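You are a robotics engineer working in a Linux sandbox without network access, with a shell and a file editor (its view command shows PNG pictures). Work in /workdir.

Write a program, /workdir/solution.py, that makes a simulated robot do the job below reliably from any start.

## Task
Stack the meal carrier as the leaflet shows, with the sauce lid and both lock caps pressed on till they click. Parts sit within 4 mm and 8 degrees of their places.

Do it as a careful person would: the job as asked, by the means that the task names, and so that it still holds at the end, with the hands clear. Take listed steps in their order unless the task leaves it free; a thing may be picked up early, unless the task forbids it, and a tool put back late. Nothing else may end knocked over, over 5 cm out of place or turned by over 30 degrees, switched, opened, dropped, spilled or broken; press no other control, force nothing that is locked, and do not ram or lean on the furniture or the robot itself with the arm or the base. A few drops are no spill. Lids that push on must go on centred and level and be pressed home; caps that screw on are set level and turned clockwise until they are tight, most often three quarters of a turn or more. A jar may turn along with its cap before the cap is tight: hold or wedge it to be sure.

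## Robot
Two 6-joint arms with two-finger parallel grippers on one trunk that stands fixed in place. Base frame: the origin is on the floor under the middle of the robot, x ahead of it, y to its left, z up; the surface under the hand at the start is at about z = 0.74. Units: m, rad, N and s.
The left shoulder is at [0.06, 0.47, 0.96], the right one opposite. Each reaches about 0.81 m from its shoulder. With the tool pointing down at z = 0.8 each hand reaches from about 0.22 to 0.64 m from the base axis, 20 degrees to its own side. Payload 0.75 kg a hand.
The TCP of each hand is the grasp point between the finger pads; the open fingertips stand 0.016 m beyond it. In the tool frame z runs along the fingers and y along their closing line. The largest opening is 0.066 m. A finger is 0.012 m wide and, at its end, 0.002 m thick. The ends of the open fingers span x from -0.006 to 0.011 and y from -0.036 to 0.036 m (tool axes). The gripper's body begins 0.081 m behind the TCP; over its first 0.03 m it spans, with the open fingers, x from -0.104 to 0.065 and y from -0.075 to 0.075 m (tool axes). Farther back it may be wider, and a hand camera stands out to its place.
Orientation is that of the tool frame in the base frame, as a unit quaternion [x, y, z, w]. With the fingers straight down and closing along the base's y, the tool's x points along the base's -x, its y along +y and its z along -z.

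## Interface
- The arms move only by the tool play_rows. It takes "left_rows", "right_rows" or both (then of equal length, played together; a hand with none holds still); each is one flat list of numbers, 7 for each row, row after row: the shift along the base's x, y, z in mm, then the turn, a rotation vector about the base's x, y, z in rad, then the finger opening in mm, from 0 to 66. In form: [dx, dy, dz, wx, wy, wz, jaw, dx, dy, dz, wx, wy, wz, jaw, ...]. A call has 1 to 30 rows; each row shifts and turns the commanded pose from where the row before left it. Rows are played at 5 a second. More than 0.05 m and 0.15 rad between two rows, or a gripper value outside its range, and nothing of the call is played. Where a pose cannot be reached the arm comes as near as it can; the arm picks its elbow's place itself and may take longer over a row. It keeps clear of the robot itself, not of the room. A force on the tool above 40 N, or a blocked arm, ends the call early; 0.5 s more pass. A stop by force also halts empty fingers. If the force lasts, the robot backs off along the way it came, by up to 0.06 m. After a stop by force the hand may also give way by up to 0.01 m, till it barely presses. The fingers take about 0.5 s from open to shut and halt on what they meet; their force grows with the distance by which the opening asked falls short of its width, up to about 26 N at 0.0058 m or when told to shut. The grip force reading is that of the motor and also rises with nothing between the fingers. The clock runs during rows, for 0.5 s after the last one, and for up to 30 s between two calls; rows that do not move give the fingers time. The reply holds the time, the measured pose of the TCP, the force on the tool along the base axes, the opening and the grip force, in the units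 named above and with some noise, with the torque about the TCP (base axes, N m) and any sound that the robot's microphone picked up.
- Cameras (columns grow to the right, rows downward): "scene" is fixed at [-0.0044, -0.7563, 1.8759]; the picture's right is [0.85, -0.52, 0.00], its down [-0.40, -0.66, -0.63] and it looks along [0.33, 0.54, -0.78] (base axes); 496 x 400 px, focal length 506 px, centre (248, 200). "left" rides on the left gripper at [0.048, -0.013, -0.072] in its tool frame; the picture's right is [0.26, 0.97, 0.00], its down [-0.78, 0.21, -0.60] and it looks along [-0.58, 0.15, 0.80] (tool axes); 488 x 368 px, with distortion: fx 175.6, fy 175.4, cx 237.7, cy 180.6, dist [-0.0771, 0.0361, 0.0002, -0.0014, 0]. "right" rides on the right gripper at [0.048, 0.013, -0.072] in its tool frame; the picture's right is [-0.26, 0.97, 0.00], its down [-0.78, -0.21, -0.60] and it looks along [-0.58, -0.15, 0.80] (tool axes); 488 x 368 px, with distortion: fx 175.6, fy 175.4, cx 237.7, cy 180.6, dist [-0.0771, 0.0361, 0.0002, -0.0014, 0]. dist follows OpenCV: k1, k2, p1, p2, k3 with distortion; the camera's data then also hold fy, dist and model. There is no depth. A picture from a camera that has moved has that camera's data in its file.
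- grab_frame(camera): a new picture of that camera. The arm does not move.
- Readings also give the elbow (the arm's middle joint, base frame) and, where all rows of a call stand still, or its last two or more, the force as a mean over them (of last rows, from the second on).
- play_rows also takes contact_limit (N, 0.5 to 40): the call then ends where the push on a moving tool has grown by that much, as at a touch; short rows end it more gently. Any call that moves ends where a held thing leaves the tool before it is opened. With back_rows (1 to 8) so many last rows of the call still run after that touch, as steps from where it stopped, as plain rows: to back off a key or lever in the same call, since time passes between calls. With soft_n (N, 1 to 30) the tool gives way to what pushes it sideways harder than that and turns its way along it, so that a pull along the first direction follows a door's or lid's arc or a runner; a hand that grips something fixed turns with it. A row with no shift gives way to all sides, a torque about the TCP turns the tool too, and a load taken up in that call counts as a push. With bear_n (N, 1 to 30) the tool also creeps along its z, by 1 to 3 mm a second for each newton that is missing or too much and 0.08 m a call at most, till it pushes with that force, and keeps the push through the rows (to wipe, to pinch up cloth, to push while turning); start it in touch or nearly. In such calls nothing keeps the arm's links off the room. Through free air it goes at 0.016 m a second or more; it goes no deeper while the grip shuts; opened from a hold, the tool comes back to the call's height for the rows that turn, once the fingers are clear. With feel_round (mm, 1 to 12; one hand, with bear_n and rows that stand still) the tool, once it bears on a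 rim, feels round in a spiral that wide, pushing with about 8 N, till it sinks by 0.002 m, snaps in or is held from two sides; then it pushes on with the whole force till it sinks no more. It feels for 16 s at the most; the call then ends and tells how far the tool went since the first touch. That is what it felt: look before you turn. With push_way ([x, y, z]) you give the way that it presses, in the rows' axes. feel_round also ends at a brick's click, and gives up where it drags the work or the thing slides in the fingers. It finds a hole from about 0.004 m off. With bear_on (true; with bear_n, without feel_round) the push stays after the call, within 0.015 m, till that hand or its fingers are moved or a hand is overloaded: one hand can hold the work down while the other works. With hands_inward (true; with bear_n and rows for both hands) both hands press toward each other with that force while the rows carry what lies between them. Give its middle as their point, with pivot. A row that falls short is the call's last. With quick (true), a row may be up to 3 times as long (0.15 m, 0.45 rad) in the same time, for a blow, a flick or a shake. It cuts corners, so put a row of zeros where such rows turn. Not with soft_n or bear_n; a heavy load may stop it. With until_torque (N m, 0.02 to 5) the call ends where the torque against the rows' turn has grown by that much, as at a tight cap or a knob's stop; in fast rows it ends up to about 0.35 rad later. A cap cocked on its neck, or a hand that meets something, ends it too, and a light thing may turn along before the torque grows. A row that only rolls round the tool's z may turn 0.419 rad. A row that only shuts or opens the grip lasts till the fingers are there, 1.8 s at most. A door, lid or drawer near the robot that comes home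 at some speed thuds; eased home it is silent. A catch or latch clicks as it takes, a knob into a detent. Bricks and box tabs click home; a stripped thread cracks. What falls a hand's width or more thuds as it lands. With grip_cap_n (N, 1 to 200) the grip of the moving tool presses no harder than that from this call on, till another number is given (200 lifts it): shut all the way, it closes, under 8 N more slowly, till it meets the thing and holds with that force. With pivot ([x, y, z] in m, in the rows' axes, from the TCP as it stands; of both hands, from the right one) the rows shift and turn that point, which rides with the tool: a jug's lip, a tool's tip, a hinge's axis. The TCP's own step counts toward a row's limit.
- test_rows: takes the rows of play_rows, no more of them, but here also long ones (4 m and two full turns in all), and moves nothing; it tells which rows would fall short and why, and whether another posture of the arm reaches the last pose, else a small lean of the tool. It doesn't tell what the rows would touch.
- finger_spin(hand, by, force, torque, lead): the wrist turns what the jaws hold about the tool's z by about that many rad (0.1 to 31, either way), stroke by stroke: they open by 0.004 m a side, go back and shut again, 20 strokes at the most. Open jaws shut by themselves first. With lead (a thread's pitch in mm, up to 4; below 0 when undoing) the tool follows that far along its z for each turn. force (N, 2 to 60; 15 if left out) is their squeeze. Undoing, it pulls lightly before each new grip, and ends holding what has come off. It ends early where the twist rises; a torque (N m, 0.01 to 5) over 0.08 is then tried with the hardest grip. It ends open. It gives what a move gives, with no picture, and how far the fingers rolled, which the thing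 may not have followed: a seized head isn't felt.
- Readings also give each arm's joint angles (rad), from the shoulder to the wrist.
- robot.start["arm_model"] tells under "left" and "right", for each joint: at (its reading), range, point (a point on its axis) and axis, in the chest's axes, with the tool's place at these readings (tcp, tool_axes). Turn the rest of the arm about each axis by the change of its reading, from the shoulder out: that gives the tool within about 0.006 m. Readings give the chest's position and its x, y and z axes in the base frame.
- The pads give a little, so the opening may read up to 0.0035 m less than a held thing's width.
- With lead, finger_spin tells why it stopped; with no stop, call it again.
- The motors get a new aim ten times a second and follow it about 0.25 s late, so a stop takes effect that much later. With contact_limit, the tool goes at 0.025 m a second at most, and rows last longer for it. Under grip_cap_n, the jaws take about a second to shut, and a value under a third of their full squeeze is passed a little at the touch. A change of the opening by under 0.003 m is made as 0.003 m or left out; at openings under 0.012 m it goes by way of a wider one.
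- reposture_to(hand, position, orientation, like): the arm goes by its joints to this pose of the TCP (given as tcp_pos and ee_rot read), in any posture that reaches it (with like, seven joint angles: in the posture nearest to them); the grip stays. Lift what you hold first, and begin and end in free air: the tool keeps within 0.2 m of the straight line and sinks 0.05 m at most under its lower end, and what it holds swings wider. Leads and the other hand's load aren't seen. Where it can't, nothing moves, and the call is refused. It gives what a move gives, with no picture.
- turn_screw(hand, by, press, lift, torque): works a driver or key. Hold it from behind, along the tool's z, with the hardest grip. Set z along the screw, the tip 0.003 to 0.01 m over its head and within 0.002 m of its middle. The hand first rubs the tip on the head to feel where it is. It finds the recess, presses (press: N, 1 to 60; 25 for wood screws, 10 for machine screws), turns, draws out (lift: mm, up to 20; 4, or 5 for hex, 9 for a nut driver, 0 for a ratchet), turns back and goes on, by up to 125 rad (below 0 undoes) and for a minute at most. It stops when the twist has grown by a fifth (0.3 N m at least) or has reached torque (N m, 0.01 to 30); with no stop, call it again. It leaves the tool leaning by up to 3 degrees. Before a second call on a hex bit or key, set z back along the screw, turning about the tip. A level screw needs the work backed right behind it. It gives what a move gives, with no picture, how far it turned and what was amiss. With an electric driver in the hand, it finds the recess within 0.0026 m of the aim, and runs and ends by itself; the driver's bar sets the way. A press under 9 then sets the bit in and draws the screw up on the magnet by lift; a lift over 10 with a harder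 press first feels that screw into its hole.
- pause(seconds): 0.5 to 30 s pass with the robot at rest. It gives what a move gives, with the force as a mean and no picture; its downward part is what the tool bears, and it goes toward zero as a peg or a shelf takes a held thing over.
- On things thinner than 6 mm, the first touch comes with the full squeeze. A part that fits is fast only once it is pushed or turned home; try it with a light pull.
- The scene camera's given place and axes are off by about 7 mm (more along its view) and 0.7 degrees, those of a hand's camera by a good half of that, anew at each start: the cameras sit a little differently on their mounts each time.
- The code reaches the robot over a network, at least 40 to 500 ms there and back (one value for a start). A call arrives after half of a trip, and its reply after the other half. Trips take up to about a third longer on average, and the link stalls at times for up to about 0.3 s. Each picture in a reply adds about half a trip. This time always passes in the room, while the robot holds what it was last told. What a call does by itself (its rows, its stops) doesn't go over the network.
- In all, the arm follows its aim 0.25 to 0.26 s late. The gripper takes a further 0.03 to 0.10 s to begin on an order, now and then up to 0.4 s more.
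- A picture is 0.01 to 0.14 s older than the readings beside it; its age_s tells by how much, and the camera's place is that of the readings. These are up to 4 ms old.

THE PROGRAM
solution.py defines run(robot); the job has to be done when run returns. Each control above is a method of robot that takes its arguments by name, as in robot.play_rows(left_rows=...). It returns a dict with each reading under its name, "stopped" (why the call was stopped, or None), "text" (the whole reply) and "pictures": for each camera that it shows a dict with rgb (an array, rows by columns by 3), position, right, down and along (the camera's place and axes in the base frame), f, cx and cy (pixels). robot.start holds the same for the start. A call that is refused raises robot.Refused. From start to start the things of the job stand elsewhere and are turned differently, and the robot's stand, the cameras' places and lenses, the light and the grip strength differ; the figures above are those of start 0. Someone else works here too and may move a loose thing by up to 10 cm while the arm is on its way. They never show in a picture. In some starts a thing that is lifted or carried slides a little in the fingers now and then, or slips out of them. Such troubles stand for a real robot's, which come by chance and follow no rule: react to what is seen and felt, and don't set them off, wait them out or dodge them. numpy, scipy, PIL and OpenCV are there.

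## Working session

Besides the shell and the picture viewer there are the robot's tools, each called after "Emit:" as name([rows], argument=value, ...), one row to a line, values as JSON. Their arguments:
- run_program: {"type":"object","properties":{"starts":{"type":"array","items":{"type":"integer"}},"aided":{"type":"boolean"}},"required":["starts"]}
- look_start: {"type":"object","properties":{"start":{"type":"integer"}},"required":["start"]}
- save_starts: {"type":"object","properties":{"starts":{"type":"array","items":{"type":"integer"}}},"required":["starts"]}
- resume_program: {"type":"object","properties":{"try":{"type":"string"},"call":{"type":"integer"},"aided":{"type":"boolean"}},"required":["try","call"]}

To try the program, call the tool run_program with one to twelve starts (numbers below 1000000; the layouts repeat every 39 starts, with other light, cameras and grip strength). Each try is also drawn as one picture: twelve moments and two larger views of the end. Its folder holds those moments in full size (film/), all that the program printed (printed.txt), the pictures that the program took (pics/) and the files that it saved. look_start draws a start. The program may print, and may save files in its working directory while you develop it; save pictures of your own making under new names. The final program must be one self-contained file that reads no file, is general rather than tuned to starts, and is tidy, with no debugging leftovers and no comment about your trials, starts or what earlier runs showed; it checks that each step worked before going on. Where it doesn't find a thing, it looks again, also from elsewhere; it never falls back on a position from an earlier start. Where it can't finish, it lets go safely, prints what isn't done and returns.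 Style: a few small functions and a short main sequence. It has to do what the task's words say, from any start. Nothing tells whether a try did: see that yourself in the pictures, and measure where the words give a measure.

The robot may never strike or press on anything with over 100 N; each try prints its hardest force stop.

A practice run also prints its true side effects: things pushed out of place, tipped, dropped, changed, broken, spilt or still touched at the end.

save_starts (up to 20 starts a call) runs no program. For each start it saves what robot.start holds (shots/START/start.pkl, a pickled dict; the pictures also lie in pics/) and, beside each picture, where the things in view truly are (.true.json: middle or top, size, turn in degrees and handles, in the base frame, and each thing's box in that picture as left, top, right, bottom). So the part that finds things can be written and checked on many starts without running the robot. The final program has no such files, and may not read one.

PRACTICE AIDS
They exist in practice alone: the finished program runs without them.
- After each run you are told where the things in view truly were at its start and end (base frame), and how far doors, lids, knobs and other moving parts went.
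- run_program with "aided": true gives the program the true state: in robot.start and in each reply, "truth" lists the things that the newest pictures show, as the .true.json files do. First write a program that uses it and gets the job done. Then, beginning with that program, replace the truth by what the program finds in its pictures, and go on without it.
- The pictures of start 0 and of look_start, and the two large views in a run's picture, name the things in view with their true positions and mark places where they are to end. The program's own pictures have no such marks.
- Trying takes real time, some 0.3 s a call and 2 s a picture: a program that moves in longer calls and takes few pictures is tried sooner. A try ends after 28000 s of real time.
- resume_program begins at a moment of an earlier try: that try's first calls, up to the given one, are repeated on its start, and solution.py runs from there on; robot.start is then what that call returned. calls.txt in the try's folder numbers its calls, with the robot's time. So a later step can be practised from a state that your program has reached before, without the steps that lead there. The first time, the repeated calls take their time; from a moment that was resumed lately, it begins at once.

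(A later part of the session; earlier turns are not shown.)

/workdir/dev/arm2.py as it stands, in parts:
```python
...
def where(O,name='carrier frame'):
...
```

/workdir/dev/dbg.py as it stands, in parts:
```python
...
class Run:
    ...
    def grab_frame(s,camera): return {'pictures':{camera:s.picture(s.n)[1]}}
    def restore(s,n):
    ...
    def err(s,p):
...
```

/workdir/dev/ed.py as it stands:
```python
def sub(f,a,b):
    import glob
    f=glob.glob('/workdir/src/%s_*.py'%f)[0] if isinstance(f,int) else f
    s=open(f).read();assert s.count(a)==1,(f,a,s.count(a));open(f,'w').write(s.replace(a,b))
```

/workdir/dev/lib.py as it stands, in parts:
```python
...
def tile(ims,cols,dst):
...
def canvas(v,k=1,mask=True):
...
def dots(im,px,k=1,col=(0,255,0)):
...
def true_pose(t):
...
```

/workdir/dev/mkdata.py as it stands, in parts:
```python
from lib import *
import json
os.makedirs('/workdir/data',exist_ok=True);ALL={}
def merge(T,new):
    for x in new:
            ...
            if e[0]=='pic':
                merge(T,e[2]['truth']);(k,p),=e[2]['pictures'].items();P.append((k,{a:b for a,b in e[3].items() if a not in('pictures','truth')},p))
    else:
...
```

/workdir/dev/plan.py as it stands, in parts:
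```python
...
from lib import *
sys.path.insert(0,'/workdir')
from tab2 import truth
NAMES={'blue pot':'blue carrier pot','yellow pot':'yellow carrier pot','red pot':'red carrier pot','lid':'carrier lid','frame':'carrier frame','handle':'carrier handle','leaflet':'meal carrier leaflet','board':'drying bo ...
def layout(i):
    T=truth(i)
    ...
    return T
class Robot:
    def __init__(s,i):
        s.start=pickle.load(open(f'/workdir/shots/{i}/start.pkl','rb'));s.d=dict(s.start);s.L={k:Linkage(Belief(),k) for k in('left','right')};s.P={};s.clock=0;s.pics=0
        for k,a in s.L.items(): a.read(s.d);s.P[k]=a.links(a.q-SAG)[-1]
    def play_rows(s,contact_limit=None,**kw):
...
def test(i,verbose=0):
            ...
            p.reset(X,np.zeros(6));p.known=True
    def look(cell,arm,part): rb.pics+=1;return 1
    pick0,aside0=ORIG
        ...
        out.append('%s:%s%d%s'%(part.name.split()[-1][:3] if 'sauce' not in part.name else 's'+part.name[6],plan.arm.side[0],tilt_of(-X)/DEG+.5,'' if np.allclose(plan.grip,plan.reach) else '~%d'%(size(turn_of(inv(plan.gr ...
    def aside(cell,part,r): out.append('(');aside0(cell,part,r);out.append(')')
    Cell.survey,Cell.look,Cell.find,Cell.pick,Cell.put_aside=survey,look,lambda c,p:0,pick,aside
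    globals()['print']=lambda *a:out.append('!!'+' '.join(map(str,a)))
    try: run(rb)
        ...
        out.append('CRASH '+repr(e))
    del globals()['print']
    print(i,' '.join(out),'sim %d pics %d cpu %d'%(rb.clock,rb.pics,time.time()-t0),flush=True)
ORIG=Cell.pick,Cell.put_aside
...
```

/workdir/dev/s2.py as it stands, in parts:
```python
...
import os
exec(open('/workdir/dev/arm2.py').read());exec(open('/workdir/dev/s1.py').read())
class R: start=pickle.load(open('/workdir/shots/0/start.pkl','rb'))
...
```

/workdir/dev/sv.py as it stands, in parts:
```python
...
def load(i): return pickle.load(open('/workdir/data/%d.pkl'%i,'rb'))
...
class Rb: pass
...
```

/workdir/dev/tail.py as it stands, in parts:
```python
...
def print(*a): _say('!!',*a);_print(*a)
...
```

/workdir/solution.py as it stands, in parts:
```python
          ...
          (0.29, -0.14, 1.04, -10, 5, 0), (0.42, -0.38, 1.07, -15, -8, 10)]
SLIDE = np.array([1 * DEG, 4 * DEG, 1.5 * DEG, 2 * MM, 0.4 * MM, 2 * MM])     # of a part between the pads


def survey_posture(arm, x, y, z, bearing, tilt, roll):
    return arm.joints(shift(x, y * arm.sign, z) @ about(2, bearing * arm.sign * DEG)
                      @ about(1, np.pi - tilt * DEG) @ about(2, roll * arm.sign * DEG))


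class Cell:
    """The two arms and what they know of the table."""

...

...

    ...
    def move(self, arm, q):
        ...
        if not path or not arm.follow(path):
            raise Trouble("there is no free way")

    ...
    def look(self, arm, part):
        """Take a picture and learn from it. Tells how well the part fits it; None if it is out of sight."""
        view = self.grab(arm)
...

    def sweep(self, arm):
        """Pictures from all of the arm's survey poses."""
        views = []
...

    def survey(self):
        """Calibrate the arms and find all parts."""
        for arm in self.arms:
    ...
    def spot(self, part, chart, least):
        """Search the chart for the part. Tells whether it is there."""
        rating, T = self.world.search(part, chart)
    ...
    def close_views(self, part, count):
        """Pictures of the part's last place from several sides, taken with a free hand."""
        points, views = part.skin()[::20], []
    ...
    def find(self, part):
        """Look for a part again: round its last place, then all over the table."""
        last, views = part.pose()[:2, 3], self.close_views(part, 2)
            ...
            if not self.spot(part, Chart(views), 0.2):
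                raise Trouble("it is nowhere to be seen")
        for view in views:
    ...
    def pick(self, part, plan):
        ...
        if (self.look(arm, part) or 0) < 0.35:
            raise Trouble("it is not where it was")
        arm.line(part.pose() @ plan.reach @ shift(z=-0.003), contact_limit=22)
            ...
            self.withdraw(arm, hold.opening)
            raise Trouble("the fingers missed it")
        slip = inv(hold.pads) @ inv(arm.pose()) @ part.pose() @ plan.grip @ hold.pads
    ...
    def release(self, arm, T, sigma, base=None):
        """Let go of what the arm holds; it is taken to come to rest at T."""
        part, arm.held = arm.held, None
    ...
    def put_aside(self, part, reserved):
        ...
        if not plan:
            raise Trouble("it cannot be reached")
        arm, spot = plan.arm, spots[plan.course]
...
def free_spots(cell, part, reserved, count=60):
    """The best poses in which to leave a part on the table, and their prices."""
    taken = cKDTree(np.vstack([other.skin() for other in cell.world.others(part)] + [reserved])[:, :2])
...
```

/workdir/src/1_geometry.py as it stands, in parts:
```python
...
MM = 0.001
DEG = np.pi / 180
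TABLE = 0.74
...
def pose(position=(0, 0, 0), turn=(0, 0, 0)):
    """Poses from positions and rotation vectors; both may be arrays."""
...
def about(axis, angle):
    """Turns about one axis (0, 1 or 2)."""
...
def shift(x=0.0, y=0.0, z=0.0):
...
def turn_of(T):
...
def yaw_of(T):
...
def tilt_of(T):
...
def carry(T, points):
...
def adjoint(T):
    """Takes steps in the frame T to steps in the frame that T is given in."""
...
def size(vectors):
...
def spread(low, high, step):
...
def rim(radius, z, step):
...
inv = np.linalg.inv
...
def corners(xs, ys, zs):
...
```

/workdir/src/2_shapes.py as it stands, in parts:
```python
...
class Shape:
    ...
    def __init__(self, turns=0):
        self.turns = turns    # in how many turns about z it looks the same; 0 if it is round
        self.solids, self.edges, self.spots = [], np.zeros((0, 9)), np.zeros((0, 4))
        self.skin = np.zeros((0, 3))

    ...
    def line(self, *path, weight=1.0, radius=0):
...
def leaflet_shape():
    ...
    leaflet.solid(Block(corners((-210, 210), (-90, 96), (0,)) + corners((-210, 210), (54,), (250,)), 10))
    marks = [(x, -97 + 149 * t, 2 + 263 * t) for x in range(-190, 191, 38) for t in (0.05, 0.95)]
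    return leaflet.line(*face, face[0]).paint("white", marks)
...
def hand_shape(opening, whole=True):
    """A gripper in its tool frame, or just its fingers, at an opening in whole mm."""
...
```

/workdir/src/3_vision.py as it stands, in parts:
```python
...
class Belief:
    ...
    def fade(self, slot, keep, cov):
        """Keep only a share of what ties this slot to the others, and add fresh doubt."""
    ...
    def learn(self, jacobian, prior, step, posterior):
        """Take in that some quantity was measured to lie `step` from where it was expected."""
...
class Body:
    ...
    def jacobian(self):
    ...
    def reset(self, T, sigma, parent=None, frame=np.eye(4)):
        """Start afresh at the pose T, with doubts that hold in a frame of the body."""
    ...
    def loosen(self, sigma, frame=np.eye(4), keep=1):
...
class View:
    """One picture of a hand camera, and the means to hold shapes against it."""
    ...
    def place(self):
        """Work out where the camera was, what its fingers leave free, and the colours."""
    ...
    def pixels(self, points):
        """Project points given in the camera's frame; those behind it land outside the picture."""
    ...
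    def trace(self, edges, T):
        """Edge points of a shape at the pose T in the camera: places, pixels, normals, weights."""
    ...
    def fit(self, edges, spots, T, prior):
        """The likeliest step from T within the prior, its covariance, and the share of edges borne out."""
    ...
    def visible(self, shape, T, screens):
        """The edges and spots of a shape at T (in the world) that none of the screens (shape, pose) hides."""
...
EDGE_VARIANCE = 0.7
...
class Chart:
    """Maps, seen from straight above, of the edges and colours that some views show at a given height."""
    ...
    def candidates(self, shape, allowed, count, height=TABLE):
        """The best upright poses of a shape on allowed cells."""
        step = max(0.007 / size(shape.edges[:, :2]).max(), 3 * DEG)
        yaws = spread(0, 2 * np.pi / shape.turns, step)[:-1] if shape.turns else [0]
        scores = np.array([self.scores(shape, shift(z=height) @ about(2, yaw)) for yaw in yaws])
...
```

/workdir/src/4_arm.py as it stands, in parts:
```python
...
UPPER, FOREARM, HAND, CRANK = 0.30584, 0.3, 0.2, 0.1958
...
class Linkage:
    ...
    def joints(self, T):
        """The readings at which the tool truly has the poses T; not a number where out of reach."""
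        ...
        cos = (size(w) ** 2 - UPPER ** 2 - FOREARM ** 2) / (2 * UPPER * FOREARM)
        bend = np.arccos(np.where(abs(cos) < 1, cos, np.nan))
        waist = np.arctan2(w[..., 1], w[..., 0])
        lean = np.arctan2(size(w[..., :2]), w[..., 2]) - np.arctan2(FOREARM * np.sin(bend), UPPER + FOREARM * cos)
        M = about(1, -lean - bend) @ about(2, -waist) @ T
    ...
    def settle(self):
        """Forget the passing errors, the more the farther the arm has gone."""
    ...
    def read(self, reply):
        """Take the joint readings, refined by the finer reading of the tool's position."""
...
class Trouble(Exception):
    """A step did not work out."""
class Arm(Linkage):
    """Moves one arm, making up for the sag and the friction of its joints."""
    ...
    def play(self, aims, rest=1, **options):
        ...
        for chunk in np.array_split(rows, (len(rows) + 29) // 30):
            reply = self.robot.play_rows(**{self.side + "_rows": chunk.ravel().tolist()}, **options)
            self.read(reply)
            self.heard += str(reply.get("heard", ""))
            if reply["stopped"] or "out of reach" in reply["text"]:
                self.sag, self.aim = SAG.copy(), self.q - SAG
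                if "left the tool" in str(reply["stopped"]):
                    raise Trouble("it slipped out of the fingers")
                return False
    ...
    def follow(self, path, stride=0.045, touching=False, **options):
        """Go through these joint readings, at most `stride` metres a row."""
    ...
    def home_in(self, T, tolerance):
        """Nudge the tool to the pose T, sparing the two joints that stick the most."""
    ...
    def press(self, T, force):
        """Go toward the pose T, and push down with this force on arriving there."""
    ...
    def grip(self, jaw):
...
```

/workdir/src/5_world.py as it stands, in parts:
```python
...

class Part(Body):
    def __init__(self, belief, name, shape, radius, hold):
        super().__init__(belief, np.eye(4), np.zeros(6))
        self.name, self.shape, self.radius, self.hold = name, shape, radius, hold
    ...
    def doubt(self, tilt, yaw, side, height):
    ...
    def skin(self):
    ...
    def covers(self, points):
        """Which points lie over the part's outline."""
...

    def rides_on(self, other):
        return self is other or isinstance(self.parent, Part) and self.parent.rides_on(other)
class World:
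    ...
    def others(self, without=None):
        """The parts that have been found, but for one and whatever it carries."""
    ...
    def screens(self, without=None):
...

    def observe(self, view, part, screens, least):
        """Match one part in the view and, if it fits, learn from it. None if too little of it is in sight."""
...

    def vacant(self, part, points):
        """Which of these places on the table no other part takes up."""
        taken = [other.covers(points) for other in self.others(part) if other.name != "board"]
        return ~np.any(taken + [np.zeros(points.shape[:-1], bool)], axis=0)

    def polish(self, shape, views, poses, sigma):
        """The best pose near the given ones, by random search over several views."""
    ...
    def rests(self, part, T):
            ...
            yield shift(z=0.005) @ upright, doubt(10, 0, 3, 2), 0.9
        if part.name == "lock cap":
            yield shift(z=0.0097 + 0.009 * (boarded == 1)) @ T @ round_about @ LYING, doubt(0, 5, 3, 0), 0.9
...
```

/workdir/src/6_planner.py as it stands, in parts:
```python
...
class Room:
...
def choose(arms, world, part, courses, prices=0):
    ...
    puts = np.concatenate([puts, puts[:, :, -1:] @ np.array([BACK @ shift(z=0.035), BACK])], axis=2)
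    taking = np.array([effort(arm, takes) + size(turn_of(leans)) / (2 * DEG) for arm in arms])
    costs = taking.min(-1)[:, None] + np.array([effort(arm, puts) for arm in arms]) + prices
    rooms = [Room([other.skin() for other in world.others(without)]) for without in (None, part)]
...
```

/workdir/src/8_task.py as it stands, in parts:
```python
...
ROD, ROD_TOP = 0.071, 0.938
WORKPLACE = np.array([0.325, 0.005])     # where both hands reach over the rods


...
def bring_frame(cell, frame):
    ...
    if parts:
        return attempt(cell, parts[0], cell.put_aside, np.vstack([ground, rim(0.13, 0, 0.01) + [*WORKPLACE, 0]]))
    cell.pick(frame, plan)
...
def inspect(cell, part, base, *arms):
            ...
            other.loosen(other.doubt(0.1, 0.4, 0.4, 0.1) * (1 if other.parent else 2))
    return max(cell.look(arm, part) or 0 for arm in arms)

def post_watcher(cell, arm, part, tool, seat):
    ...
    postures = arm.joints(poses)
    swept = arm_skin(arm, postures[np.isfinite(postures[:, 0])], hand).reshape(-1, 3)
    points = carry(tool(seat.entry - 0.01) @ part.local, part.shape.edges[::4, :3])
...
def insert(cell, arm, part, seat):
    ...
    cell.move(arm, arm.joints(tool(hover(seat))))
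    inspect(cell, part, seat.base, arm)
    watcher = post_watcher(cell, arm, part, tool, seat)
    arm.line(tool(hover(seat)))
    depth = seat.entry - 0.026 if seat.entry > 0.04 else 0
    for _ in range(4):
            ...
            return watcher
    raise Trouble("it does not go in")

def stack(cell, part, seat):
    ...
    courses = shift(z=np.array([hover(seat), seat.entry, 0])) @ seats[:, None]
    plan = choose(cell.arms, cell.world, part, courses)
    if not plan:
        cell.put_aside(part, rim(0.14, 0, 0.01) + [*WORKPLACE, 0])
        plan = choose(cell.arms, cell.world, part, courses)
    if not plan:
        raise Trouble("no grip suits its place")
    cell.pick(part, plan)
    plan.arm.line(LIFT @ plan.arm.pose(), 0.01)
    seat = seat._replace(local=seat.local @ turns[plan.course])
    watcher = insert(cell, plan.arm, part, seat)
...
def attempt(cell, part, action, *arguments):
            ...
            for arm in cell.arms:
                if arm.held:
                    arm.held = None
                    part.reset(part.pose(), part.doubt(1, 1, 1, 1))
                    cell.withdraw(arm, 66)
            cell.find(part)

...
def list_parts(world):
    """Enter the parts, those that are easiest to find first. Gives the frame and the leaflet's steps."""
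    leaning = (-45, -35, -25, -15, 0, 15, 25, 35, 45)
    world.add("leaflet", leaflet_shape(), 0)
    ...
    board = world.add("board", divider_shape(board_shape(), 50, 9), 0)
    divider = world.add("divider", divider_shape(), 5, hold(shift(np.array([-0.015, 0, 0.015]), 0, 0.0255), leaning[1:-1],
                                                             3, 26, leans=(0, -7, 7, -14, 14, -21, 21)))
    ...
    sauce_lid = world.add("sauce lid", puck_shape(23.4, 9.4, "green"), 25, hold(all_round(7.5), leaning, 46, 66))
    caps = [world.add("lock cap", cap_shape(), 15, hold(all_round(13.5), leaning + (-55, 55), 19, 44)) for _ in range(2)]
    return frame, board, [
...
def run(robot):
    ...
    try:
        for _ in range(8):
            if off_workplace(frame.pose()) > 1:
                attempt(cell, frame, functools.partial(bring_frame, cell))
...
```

```bash
cd /workdir; python - <<'EOF'
import sys;sys.path.insert(0,'/workdir/dev')
from ed import sub
s=open('/workdir/dev/plan.py').read()
a=s.index('def layout');b=s.index('class Robot')
s=s[:a]+"import json\ndef layout(i): return json.load(open('/workdir/data/truth.json'))[str(i)]\n"+s[b:]
s=s.replace("sys.path.insert(0,'/workdir')\nfrom tab2 import truth\n","").replace("globals()['print']=lambda *a:","import lib;lib.print=lambda *a:").replace("    del globals()['print']\n","")
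open('/workdir/dev/plan.py','w').write(s)
EOF
sleep 420; cat v/sv_?.txt
```

```text
2 let:56 blt:44 yet:50 ret:44 lid:64 lid:59 lid:57 fre:47 bod:49 hae:44 sab:42 sad:55 lop:43 lop:38 45s
4 let:53![4, -12, -1] blt:44 yet:47 ret:41 lid:51 lid:50 lid:49 fre:44 bod:43 hae:42 sab:22 sad:54 lop:28 lop:26 69s
6 let:53 blt:50 yet:49 ret:33 lid:63 lid:58 lid:56 fre:51 bod:58 hae:36 sab:45 sad:62 lop:50 lop:48 48s
8 let:55 blt:43 yet:51 ret:56 lid:63 lid:59 lid:56 fre:45 bod:49 hae:41 sab:42 sad:56 lop:39 lop:34 69s
10 let:48 blt:39 yet:48 ret:50 lid:63 lid:61 lid:60 fre:52 bod:60 hae:46 sab:39![0, -12] sad:63 lop:46 lop:39 65s
12 let:09![-805, -117, -86] blt:49 yet:52 ret:55 lid:68 lid:67 lid:61 fre:50 bod:61 hae:45 sab:40 sad:49 lop:52 lop:46 76s
14 let:56 blt:46 yet:56 ret:42 lid:65 lid:62 lid:60 fre:60 bod:60 hae:54 sab:46 sad:54 lop:53 lop:41 73s
24 let:47 blt:41 yet:51 ret:55 lid:65 lid:64 lid:57 fre:55 bod:55 hae:51 sab:38 sad:60 lop:40 lop:36 45s
25 let:58 blt:44 yet:51 ret:54 lid:72 lid:70 lid:64 fre:60 bod:60 hae:50 sab:43 sad:63 lop:47 lop:45 69s
26 let:54 blt:43 yet:51 ret:40 lid:66 lid:62 lid:61 fre:48 bod:50 hae:45 sab:52 sad:58 lop:42 lop:41 56s
27 let:43 blt:42 yet:43 ret:43 lid:66 lid:56 lid:46 fre:48 bod:52 hae:44 sab:31 sad:59 lop:44 lop:28 68s
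28 let:49 blt:44 yet:55 ret:43 lid:67 lid:64 lid:62 fre:57 bod:57 hae:49 sab:38 sad:56 lop:54 lop:41 68s
29 let:57 blt:50 yet:52 ret:47 lid:65 lid:63 lid:60 fre:55 bod:55 hae:58 sab:38 sad:62 lop:42 lop:41 76s
30 let:63 blt:46 yet:56 ret:60 lid:65 lid:64 lid:64 fre:59 bod:64 hae:52 sab:40 sad:71 lop:53 lop:39 72s
```

```bash
cd /workdir; python - <<'EOF'
import sys;sys.path.insert(0,'/workdir/dev')
from ed import sub
sub(3,'Match = namedtuple("Match", "step cov quality weight")','Match = namedtuple("Match", "step cov quality weight tint")')
sub(3,"""            _, pixels, normals, weights = self.trace(edges, here)
            moved""","""            points, pixels, normals, weights = self.trace(edges, here)
            slack = np.hypot(1, self.focal[0] * SHAPE_ERROR / points[:, 2])
            moved""")
sub(3,"""((offsets - J @ change) / (0.3 + 0.35 * reach)) ** 2) ** 2
                weighted = J.T * weights * support / EDGE_VARIANCE""","""((offsets - J @ change) / (0.3 + 0.35 * reach) / slack) ** 2) ** 2
                weighted = J.T * weights * support / (EDGE_VARIANCE * slack ** 2)""")
sub(3,"tint * support.sum() / weights.sum(), weights.sum()))","support.sum() / weights.sum(), weights.sum(), tint))")
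sub(3,"EDGE_VARIANCE = 0.7\n","EDGE_VARIANCE = 0.7\nSHAPE_ERROR = 0.5 * MM\n")
sub(5,"""        if not view.covers(T):
            return None
""","")
sub(5,"support + match.quality * match.weight,","support + match.quality * match.tint * match.weight,")
EOF
cat > dev/q1.py <<'EOF'
"""quality at right and displaced poses"""
from dbg import *
import collections
rng=np.random.default_rng(1);G=collections.defaultdict(list);Bd=collections.defaultdict(list)
for name in sys.argv[1:]:
    R=Run(name)
    for n in R.snaps:
        cell,arm,part=R.restore(n);view=cell.grab(arm);w=cell.world
        key=part.name.split()[-1] if 'sauce' not in part.name else part.name
        key=(key,'own' if arm.held is part else 'watch' if cell.other(arm).held is part else 'free')
        cell.grab=lambda a:view;q=cell.look(arm,part);e=R.err(part)
        if q is not None and e is not None and size(e[0])<12: G[key].append(q)
        if key[1]=='free':
            for k in range(3):
                a=rng.uniform(0,7);d=rng.choice([.012,.02,.03,.05]);L=part.local.copy();part.local=part.local@shift(d*np.cos(a),d*np.sin(a));cov=w.belief.cov.copy();part.loosen(part.doubt(.3,2,3,.3))
                m=w.observe(view,part,w.screens(),9);part.local=L;w.belief.cov=cov
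                if m and size(m.step[3:]+[d*np.cos(a),d*np.sin(a),0])>.004: Bd[key].append(m.quality)
for k in sorted(G): print(k,'good',(np.percentile(G[k],[0,10,50])*100).astype(int),len(G[k]),'bad',(np.percentile(Bd[k],[50,90,100])*100).astype(int) if Bd[k] else '')
EOF
sleep 240; python dev/q1.py 020_start0 020_start11 020_start23; cat v/sv_?.txt | grep '!'; wc -l v/sv_?.txt
```

```text
('divider', 'free') good [31 38 52] 13 bad [26 41 65]
('divider', 'own') good [50 53 59] 9 bad 
('divider', 'watch') good [54 55 61] 6 bad 
('frame', 'free') good [62 63 74] 7 bad [30 35 44]
('handle', 'free') good [49 49 52] 11 bad [21 32 50]
('handle', 'own') good [65 65 65] 1 bad 
('lid', 'free') good [48 51 57] 28 bad [ 8 17 23]
('lid', 'own') good [55 58 62] 18 bad 
('lid', 'watch') good [40 44 55] 12 bad 
('pot', 'free') good [35 48 59] 32 bad [12 18 37]
('pot', 'own') good [43 44 55] 23 bad 
('pot', 'watch') good [35 38 43] 16 bad 
('sauce lid', 'free') good [35 54 63] 13 bad [ 7 15 24]
('sauce lid', 'own') good [23 24 60] 8 bad 
('sauce lid', 'watch') good [25 33 50] 5 bad 
('sauce tub', 'free') good [42 61 71] 16 bad [ 8 17 25]
('sauce tub', 'own') good [62 65 71] 9 bad 
('sauce tub', 'watch') good [27 28 38] 6 bad 
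4 let:53![4, -12, -1] blt:44 yet:47 ret:41 lid:51 lid:50 lid:49 fre:44 bod:43 hae:42 sab:22 sad:54 lop:28 lop:26 69s
10 let:48 blt:39 yet:48 ret:50 lid:63 lid:61 lid:60 fre:52 bod:60 hae:46 sab:39![0, -12] sad:63 lop:46 lop:39 65s
12 let:09![-805, -117, -86] blt:49 yet:52 ret:55 lid:68 lid:67 lid:61 fre:50 bod:61 hae:45 sab:40 sad:49 lop:52 lop:46 76s
15 let:14![-824, 6, -87] blt:43 yet:36 ret:32 lid:58 lid:49 lid:48 fre:45 bod:35 hae:33 sab:19 sad:43 lop:31 lop:27 73s
19 let:46 blt:47 yet:45 ret:52![12, 2, 0] lid:64 lid:58 lid:46 fre:48 bod:50 hae:46 sab:34 sad:51 lop:45 lop:29 70s
36 let:44 blt:52 yet:46 ret:46 lid:64 lid:64 lid:59 fre:54 bod:61![-1, -13, -1] hae:47 sab:35![-4, -15, 'tilt 15/17'] sad:56![-5, -12] lop:49![3, -13] lop:37![-4, -16] 71s
37 let:54![0, -15, -1] blt:42 yet:47 ret:51 lid:57 lid:56 lid:53 fre:49 bod:49 hae:40 sab:27![-7, -14] sad:51![-5, -12] lop:45 lop:37 98s
  12 v/sv_a.txt
  12 v/sv_b.txt
  24 total
```

```bash
cd /workdir; cat > dev/lf.py <<'EOF'
from sv import *
def prep(i):
    f='/workdir/data/cell%d.pkl'%i
    T,P=load(i);rb=Rb();rb.start=P[0][1];cell=Cell(rb);list_parts(cell.world);V=[]
    for k,d,p in P: a=cell.arms[k=='right'];a.read(d);V.append(View(a,p))
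    if os.path.exists(f):
        E,C,cov,Ps=pickle.load(open(f,'rb'));cell.world.belief.cov=cov
        for a,e,c in zip(cell.arms,E,C): a.error=e;a.camera.local=c
        for v,p in zip(V,Ps): v.place();v.pose=p
    else:
        cell.world.calibrate(V);pickle.dump(([a.error for a in cell.arms],[a.camera.local for a in cell.arms],cell.world.belief.cov,[v.pose for v in V]),open(f,'wb'))
    return T,cell,V
if __name__=='__main__':
  ims=[]
  for i in eval(sys.argv[1]):
    T,cell,V=prep(i);w=cell.world;p=w.parts[0];t=[t for t in T if 'leaf' in t['name']][0];X=true_pose(t);chart=Chart(V)
    print(i,t['centre'],t['yaw'],t['size'],'rate at truth',w.rate(p,V,X))
    for C in chart.candidates(p.shape,lambda c:np.ones(c.shape[:-1],bool),5):
        views=[v for v in V if v.covers(C)];B=w.polish(p.shape,views,C[None],p.doubt(0,.003/.23/DEG,2.5,0));print('  ',C[:2,3],yaw_of(C)/DEG,len(views),w.rate(p,views,B))
    for k in(3,11,4):
        v=V[k];im=canvas(v,1,False);dots(im,v.trace(p.shape.edges,inv(v.pose)@X)[1],3//3);dots(im,v.pixels(carry(inv(v.pose)@X,p.shape.spots[:,:3])),1,(0,0,255));ims.append(im)
  tile(ims,3,'/workdir/v/dbg.png')
EOF
python dev/lf.py "[12,15]"
```

```text
12 [0.805, 0.117, 0.873] -94.0 [0.42, 0.193, 0.265] rate at truth 0.3234537126653274
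   [ 0.345 -0.26 ] -90.00000000000001 6 0.08834153347080438
   [ 0.345 -0.23 ] -90.00000000000001 6 0.08229472878386598
   [ 0.345 -0.145] -90.00000000000001 7 0.09769310115240813
   [ 0.345 -0.185] -90.00000000000001 7 0.0967141914966506
   [ 0.345 -0.29 ] -90.00000000000001 6 0.07869689371134769
15 [0.824, -0.006, 0.873] -93.0 [0.42, 0.193, 0.265] rate at truth 0.3140135342590117
   [ 0.66  -0.725] -36.000000000000014 8 0.08830565409931997
   [ 0.695 -0.75 ] -36.000000000000014 8 0.12055246187843445
   [0.645 0.53 ] 0.0 9 0.06795781271789804
   [0.675 0.53 ] 0.0 9 0.06153529576135636
   [0.62 0.53] 0.0 9 0.07158883392908498
```

View /workdir/v/dbg.png

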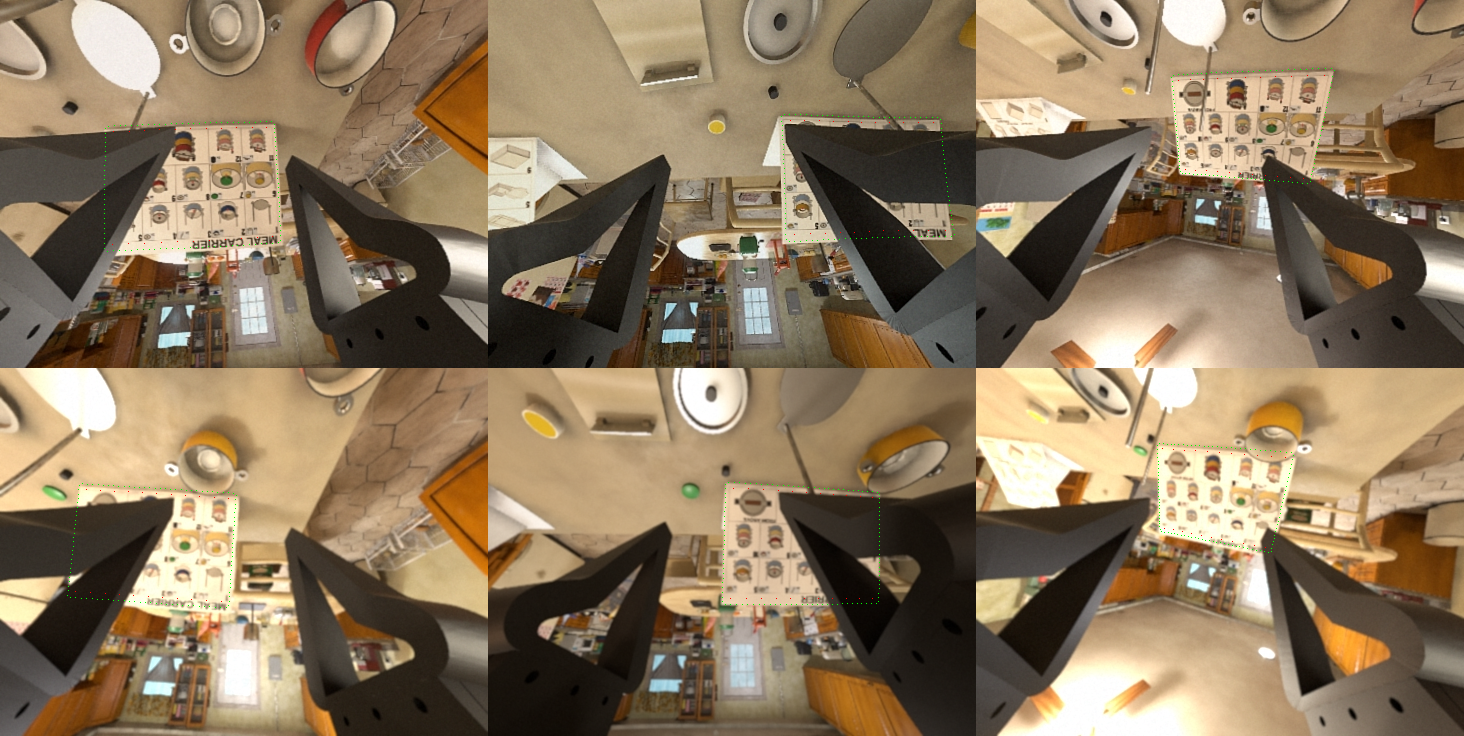

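```bash
cd /workdir; cp -r src old/src_v1; python - <<'EOF'
import sys;sys.path.insert(0,'/workdir/dev')
from ed import sub
# ---- shapes / chart
sub(2,"""        self.turns = turns    # in how many turns about z it looks the same; 0 if it is round
""","""        self.turns = turns    # in how many turns about z it looks the same; 0 if it is round
        self.yaws = (0, 2 * np.pi / max(turns, 1))
""")
sub(2,"""    marks = [(x, -97""","""    leaflet.yaws = (-120 * DEG, -60 * DEG)    # it faces the robot
    marks = [(x, -97""")
sub(3,"spread(0, 2 * np.pi / shape.turns, step)[:-1]","spread(*shape.yaws, step)[:-1]")
# ---- arm
sub(4,"bend = np.arccos(np.where(abs(cos) < 1, cos, np.nan))","bend = np.arccos(np.where(cos < 1.03, cos.clip(-1, 0.99), np.nan))")
sub(4,"FOREARM * np.sin(bend), UPPER + FOREARM * cos)","FOREARM * np.sin(bend), UPPER + FOREARM * np.cos(bend))")
sub(4,"""            reply = self.robot.play_rows(**{self.side + "_rows": chunk.ravel().tolist()}, **options)
            self.read(reply)
""","""            try:
                reply = self.robot.play_rows(**{self.side + "_rows": chunk.ravel().tolist()}, **options)
            except self.robot.Refused:
                self.aim = self.q - self.sag
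                raise Trouble("the robot refused the move") from None
            self.read(reply)
""")
sub(4,"""                if "left the tool" in str(reply["stopped"]):
""","""                if self.held and "left the tool" in str(reply["stopped"]):
                    self.held.reset(self.held.pose(), doubt(5, 5, 10, 10))
                    self.held = None
""")
# ---- world
sub(5,"""    def rides_on(self, other):""","""    def upsets(self):
        \"\"\"The bodies by which this part may have been shifted unseen, and how far.\"\"\"
        if isinstance(self.parent, Linkage):
            root = adjoint(inv(self.local) @ self.hold.pads) * SLIDE * [6, 3, 4, 2.5, 3, 2.5]
            return [(self, root @ root.T)]
        if not self.parent:
            return [(self, np.diag(self.doubt(0.5, 8, 12, 0.5) ** 2))]
        return [(self, np.diag(self.doubt(5, 3, 2.5, 3) ** 2))] + self.parent.upsets()[-1:]

    def rides_on(self, other):""")
sub(5,"""

class Part(Body):""","""

SLIDE = np.array([1 * DEG, 4 * DEG, 1.5 * DEG, 2 * MM, 0.4 * MM, 2 * MM])     # of a part between the pads
SEEN = 0.3                                                                    # the least share of edges borne out


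class Part(Body):""")
sub(7,"""SLIDE = np.array([1 * DEG, 4 * DEG, 1.5 * DEG, 2 * MM, 0.4 * MM, 2 * MM])     # of a part between the pads
""","")
s=open('src/5_world.py').read();a=s.index('    def observe(');b=s.index('    def vacant(')
s=s[:a]+'''    def observe(self, view, part, least, suspect):
        """Match one part in the view and, if it fits, learn from it. None if too little of it is in sight."""
        view.pose, T = view.arm.camera.pose(), part.pose()
        edges, spots = view.visible(part.shape, T, self.screens() + view.screens)
        relative = inv(view.pose) @ T
        if len(edges) < 12 or view.trace(edges, relative)[3].sum() < 10:
            return None
        H = adjoint(inv(T)) @ (part.jacobian() - view.arm.camera.jacobian())
        prior = H @ self.belief.cov @ H.T + np.diag(doubt(0.2, 0.2, 0.3, 0.3) ** 2)
        match = view.fit(edges, spots, relative, prior)
        if suspect:
            wide = prior + sum(H[:, body.slot] @ cov @ H[:, body.slot].T for body, cov in part.upsets())
            rival = view.fit(edges, spots, relative, wide)
            if rival.quality * rival.tint ** 0.3 > max(0.36, match.quality * 1.1 + 2.5 / match.weight):
                match, prior = rival, wide
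                for body, cov in part.upsets():
                    self.belief.fade(body.slot, 1, cov)
        if match.quality > least:
            self.belief.learn(H, prior, match.step, match.cov)
        return match

    def update(self, view, parts, least=0.33, suspects=()):
        """Match parts in the view: first those that may have been shifted, then the largest in the picture."""
        def rank(part):
            edges = view.visible(part.shape, part.pose(), [])[0]
            return part in suspects, view.trace(edges, inv(view.pose) @ part.pose())[3].sum()

        now, view.arm.q = view.arm.q, view.q
        view.arm.settle()
        view.pose = view.arm.camera.pose()
        matches = {part: self.observe(view, part, least, part in suspects) for part in sorted(parts, key=rank)[::-1]}
        view.pose, view.arm.q = view.arm.camera.pose(), now
        return matches

'''+s[b:]
open('src/5_world.py','w').write(s)
sub(5,"""        taken = [other.covers(points) for other in self.others(part) if other.name != "board"]
        return ~np.any(taken + [np.zeros(points.shape[:-1], bool)], axis=0)
""","""        taken = [other.covers(points) for other in self.others(part) if other.name != "board"]
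        return ~np.any(taken + [points[..., 0] < (0.6 if part and part.name == "leaflet" else 0)], axis=0)
""")
sub(6,"""    taking = np.array([effort(arm, takes) + size(turn_of(leans)) / (2 * DEG) for arm in arms])
""","""    cocked = abs((part.pose() @ grips)[:, None, 2, 1]) / (4 * DEG)
    taking = np.array([effort(arm, takes) + size(turn_of(leans)) / (2 * DEG) + cocked for arm in arms])
""")
EOF
cat > src/7_job.py <<'EOF'


# ---------------------------------------------------------------- looking, taking and setting down

# Right-hand poses that together show the whole table: x, y, z, bearing, tilt, roll. The first is the place of rest.
SURVEY = [(0.30, -0.44, 1.05, 10, 0, 0), (0.50, -0.50, 1.05, -10, 22, 10), (0.42, -0.36, 1.06, 15, 0, -85),
          (0.50, -0.22, 1.05, 5, 20, -10), (0.37, -0.16, 1.05, 25, 48, 0), (0.40, -0.12, 1.04, 80, 18, 0),
          (0.29, -0.14, 1.04, -10, 5, 0), (0.42, -0.38, 1.07, -15, -8, 10)]
WORKPLACE = np.array([0.325, 0.005])     # where both hands reach over the frame's rods
WORK_AREA = rim(0.135, TABLE, 0.01) + [*WORKPLACE, 0]


def survey_posture(arm, x, y, z, bearing, tilt, roll):
    return arm.joints(shift(x, y * arm.sign, z) @ about(2, bearing * arm.sign * DEG)
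                      @ about(1, np.pi - tilt * DEG) @ about(2, roll * arm.sign * DEG))


class Cell:
    """The two arms and what they know of the table."""

    def __init__(self, robot):
        self.robot, self.world = robot, World()
        self.arms = [Arm(robot, self.world.belief, side) for side in ("left", "right")]
        self.bounds = None      # corners of an area that is sure to be table

    def other(self, arm):
        return self.arms[arm is self.arms[0]]

    def room(self, arm, *clouds):
        other = self.other(arm)
        return Room([part.skin() for part in self.world.others(arm.held)]
                    + [arm_skin(other, other.q, loaded_hand(other)), *clouds])

    def move(self, arm, q):
        room = self.room(arm)
        path = np.isfinite(q).all() and (room.route(arm, q, 0.022) or room.route(arm, q, 0.008))
        if not path or not arm.follow(path):
            raise Trouble("there is no free way")

    def park(self, arm):
        q = survey_posture(arm, *SURVEY[0])
        if size(q - arm.q) > 0.15:
            self.move(arm, q)

    def grab(self, arm):
        other = self.other(arm)
        picture = self.robot.grab_frame(camera=arm.side)["pictures"][arm.side]
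        return View(arm, picture, [(hand_shape(round(other.width / MM)), other.pose())])

    def look(self, arm, part, base=None):
        """Take a picture and learn from it. Tells how well the part fits it; None if it is out of sight."""
        view = self.grab(arm)
        near = [other for other in self.world.others() if size(other.pose()[:2, 3] - part.pose()[:2, 3]) < 0.2]
        match = self.world.update(view, near, suspects=(part, base)).get(part)
        return match and match.quality

    def sweep(self, arm):
        """Pictures from all of the arm's survey poses."""
        views = []
        for place in SURVEY:
            arm.follow([survey_posture(arm, *place)])
            views.append(self.grab(arm))
        arm.follow([survey_posture(arm, *SURVEY[0])])
        return views

    def survey(self):
        """Calibrate the arms and find all parts."""
        for arm in self.arms:
            T = shift(x=-0.02, z=max(0, 1.04 - arm.pose()[2, 3])) @ arm.pose()
            wrist = T[:3, 3] - HAND * T[:3, 2] - arm.shoulder
            arm.line(shift(*wrist * min(0, 0.59 / size(wrist) - 1)) @ T, 0.03)
            arm.follow([survey_posture(arm, *SURVEY[0])])
        views = [view for arm in self.arms for view in self.sweep(arm)]
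        start = self.world.belief.cov.copy()
        self.world.calibrate(views)
        chart = Chart(views)
        for part in self.world.parts:
            if part.name != "divider":
                self.spot(part, chart, 0.15)
        self.world.replay(views, start)

    def spot(self, part, chart, least):
        """Search the chart for the part. Tells whether it is there."""
        rating, T = self.world.search(part, chart)
        if rating > least:
            part.reset(T, part.doubt(*(0.1, 2, 3, 0.3) if tilt_of(T) < 0.01 else (5, 5, 3, 3)))
            if tilt_of(T) > 1:
                part.loosen(doubt(5, 0, 0, 0))
            part.known = True
        return rating > least

    def close_views(self, part, count):
        """Pictures of the part's last place from several sides, taken with a free hand."""
        points, views = part.skin()[::20], []
        ranges = [0.15 + np.ptp(points, axis=0).max() * 0.8, 0.24, 0.33]
        arms = sorted((arm for arm in self.arms if not arm.held), key=lambda arm: size(arm.shoulder - points[0]))
        for arm in arms[:1] * count:
            self.park(self.other(arm))
            arm.jaw = 66
            q = vantage(arm, self.room(arm), points, self.world.screens(part), ranges,
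                        views[-1].pose[:3, 3] if views else None)
            if q is not None:
                self.move(arm, q)
                views.append(self.grab(arm))
                self.world.update(views[-1], self.world.others(part))
        return views

    def find(self, part):
        """Look for a part again: round its last place, then all over the table."""
        last, views = part.pose()[:2, 3], self.close_views(part, 2)
        if not self.spot(part, Chart(views, last - 0.16, last + 0.16), 0.3):
            for arm in self.arms:
                self.park(arm)
            views = [view for arm in self.arms if not arm.held for view in self.sweep(arm)]
            if not self.spot(part, Chart(views), 0.2):
                raise Trouble("it is nowhere to be seen")
        for view in views:
            self.world.update(view, [part])

    def approach(self, arm, part, reach):
        """Bring the open fingers round the part in stages, looking at each."""
        self.move(arm, arm.joints(part.pose() @ reach @ BACK))
        part.loosen(part.doubt(0.3, 2, 3, 0.3))
        for back, onward in ((0.07, 0.032), (0.032, 0.002), (0.002, None)):
            quality = self.look(arm, part)
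            off = size((inv(arm.pose()) @ part.pose() @ reach)[:3, 3] - [0, 0, back])
            if quality is not None and quality < SEEN or off > 0.007 + 0.2 * back:
                arm.line(arm.pose() @ BACK @ shift(z=back), 0.025)
                raise Trouble("it is not where it was")
            if onward:
                arm.line(part.pose() @ reach @ shift(z=-onward), contact_limit=20)
        arm.home_in(part.pose() @ reach, 0.0011)

    def pick(self, part, plan):
        arm, hold = plan.arm, part.hold
        self.park(self.other(arm))
        arm.jaw = hold.opening
        self.approach(arm, part, plan.reach)
        arm.grip(0)
        if not max(0.0007, hold.width - 0.005) < arm.width < hold.width + 0.003:
            self.withdraw(arm, hold.opening)
            raise Trouble("the fingers missed it")
        slip = inv(hold.pads) @ inv(arm.pose()) @ part.pose() @ plan.grip @ hold.pads
        slip = pose(slip[:3, 3] * [1, 0, 1], turn_of(slip) * [0, 1, 0])
        part.reset(arm.pose() @ hold.pads @ slip @ inv(plan.grip @ hold.pads),
                   SLIDE * [1.5, 0.5, 3 if part.shape.turns else 1, 0.6, 1, 0.6], arm, plan.grip @ hold.pads)
        arm.held = part

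    def lift(self, arm):
        arm.line(LIFT @ arm.pose(), 0.01)
        if (self.look(arm, arm.held) or 0) < SEEN:
            raise Trouble("it is not held as it should be")

    def withdraw(self, arm, opening):
        arm.grip(opening)
        arm.line(arm.pose() @ BACK, 0.025)

    def release(self, arm, T, sigma, base=None):
        """Let go of what the arm holds; it is taken to come to rest at T."""
        part, arm.held = arm.held, None
        part.reset(T, sigma, base)
        self.withdraw(arm, part.hold.opening)

    def set_down(self, arm, reserved=WORK_AREA):
        """Leave the held part at a free place on the table, clear of the reserved points."""
        part, room = arm.held, self.room(arm)
        spots, prices = free_spots(self, part, reserved)
        tools = spots @ inv(part.local)
        tools = np.stack([LIFT @ tools, tools, tools @ BACK], axis=1)
        best = cheapest(prices + effort(arm, tools), lambda i: room.crowding(arm, arm.joints(tools[i]), part.hold.opening))
        if best is None:
            raise Trouble("there is no place to set it down")
        self.move(arm, arm.joints(tools[best][0]))
        self.look(arm, part)
        arm.line(spots[best] @ inv(part.local), 0.01, contact_limit=20)
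        arm.press(spots[best] @ inv(part.local), 1)
        self.release(arm, spots[best], part.doubt(0.1, 4, 4, 0.2))
        if (self.look(arm, part) or 0) < SEEN:
            self.find(part)

    def put_aside(self, part, reserved=WORK_AREA):
        """Take a part to a free place on the table where it is easy to pick up."""
        spots, prices = free_spots(self, part, reserved)
        plan = choose(self.arms, self.world, part, np.stack([LIFT @ spots, spots], axis=1), prices[:, None])
        if not plan:
            raise Trouble("it cannot be reached")
        self.pick(part, plan)
        self.lift(plan.arm)
        self.set_down(plan.arm, reserved)


def free_spots(cell, part, reserved):
    """The best poses in which to leave a part on the table, and their prices."""
    taken = cKDTree(np.vstack([other.skin() for other in cell.world.others(part)] + [reserved])[:, :2])
    low, high = np.maximum(cell.bounds[0] + 0.04, [0.25, -0.46]), np.minimum(cell.bounds[1] - 0.04, [0.62, 0.55])
    places = np.array(corners(spread(low[0], high[0], 0.02), spread(low[1], high[1], 0.02), [TABLE]))
    places = places[size(places[:, :2] - WORKPLACE) > 0.135]
    yaws = np.arange(0, 180, 30 if part.shape.turns else 180) * DEG
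    spots = (shift(*places.T)[:, None] @ about(2, yaws)).reshape(-1, 4, 4)
    outline = part.shape.skin[::len(part.shape.skin) // 80 + 1]
    gaps = taken.query(carry(spots, outline)[..., :2], distance_upper_bound=0.07)[0].min(1).clip(None, 0.07)
    reach = np.min([size(spots[:, :2, 3] - arm.shoulder[:2]) for arm in cell.arms], axis=0)
    prices = 10 * (1 - gaps / 0.07) ** 2 + ((reach - 0.42) / 0.15) ** 2 + 3 * size(spots[:, :2, 3] - part.pose()[:2, 3])
    best = [i for i in np.argsort(prices)[:60] if gaps[i] > 0.01]
    if part.shape.turns:
        return np.concatenate([spots[best], spots[best] @ about(2, np.pi)]), np.tile(prices[best], 2)
    spots, prices = spots[best[::4]], prices[best[::4]]
    turns = about(2, np.arange(0, 360, 20) * DEG)
    options = [(spots[:, None] @ turns, prices)]
    if part.name == "lock cap" and tilt_of(part.pose()) > 1:
        homeward = np.array([min((arm.shoulder - T[:3, 3] for arm in cell.arms), key=size) for T in spots])
        lying = shift(z=0.0097) @ spots @ about(2, np.arctan2(homeward[:, 1], homeward[:, 0])) @ LYING
        options.append((lying[:, None] @ turns, prices + 12))
    return (np.concatenate([T.reshape(-1, 4, 4) for T, _ in options]),
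            np.concatenate([np.repeat(price, len(turns)) for _, price in options]))
EOF
python - <<'EOF'
import sys;sys.path.insert(0,'/workdir/dev')
from ed import sub
sub(8,"""WORKPLACE = np.array([0.325, 0.005])     # where both hands reach over the rods
""","")
sub(8,"np.vstack([ground, rim(0.13, 0, 0.01) + [*WORKPLACE, 0]]))","np.vstack([ground, WORK_AREA]))")
sub(8,"cell.look(arm, part) or 0 for arm in arms)","cell.look(arm, part, base) or 0 for arm in arms)")
sub(8,"postures[np.isfinite(postures[:, 0])]","postures[np.isfinite(postures).all(1)]")
sub(8,"""    inspect(cell, part, seat.base, arm)
    watcher""","""    if inspect(cell, part, seat.base, arm) < SEEN:
        raise Trouble("it is not held as it should be")
    watcher""")
sub(8,"""    raise Trouble("it does not go in")""","""    arm.line(tool(hover(seat)))
    raise Trouble("it does not go in")""")
sub(8,"""    plan = choose(cell.arms, cell.world, part, courses)
    if not plan:
        cell.put_aside(part, rim(0.14, 0, 0.01) + [*WORKPLACE, 0])
        plan = choose(cell.arms, cell.world, part, courses)
    if not plan:
        raise Trouble("no grip suits its place")
    cell.pick(part, plan)
    plan.arm.line(LIFT @ plan.arm.pose(), 0.01)
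""","""    if tilt_of(part.pose()) > 5 * DEG:
        cell.find(part)
    for moves_left in range(3, -1, -1):
        plan = tilt_of(part.pose()) < 5 * DEG and choose(cell.arms, cell.world, part, courses)
        if plan:
            break
        if not moves_left:
            raise Trouble("no grip suits its place")
        cell.put_aside(part)
    cell.pick(part, plan)
    cell.lift(plan.arm)
""")
sub(8,"""                if arm.held:
                    arm.held = None
                    part.reset(part.pose(), part.doubt(1, 1, 1, 1))
                    cell.withdraw(arm, 66)
            cell.find(part)""","""                if arm.held:
                    cell.set_down(arm)
                elif arm.jaw == 0:
                    cell.withdraw(arm, part.hold.opening)
            cell.find(part)""")
sub(8,"leaning = (-45, -35, -25, -15, 0, 15, 25, 35, 45)","leaning = (0, *(sign * tilt for tilt in (15, 25, 33, 40, 46) for sign in (-1, 1)))")
sub(8,"leaning[1:-1],","leaning[:7],")
sub(8,"leaning + (-55, 55), 19","leaning + (-55, 55, -70, 70, -90, 90, -110, 110, -130, 130), 19")
sub(8,"""    try:
        for _ in range(8):""","""    outlines = np.vstack([part.skin() for part in cell.world.others() if part.name != "leaflet"])[:, :2]
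    cell.bounds = outlines.min(0), outlines.max(0)
    try:
        for _ in range(8):""")
sub('dev/plan.py',"def look(cell,arm,part)","def look(cell,arm,part,base=None)")
sub('dev/plan.py',"def aside(cell,part,r): out.append('(');aside0(cell,part,r)","def aside(cell,part,*r): out.append('(');aside0(cell,part,*r)")
sub('dev/plan.py',"class Robot:\n","class Robot:\n    Refused=KeyError\n")
EOF
(python dev/plan.py "range(0,20)" 2>&1 > v/plan_a.txt &) ; python dev/plan.py "range(20,39)" 2>&1 > v/plan_b.txt; cat v/plan_?.txt | sed -e 's/!!//g' | cut -c1-250
```

```text
Still running in the background as job /tmp/bash_jobs.1000/a1ad7b8de0ac (pid 5326).
```

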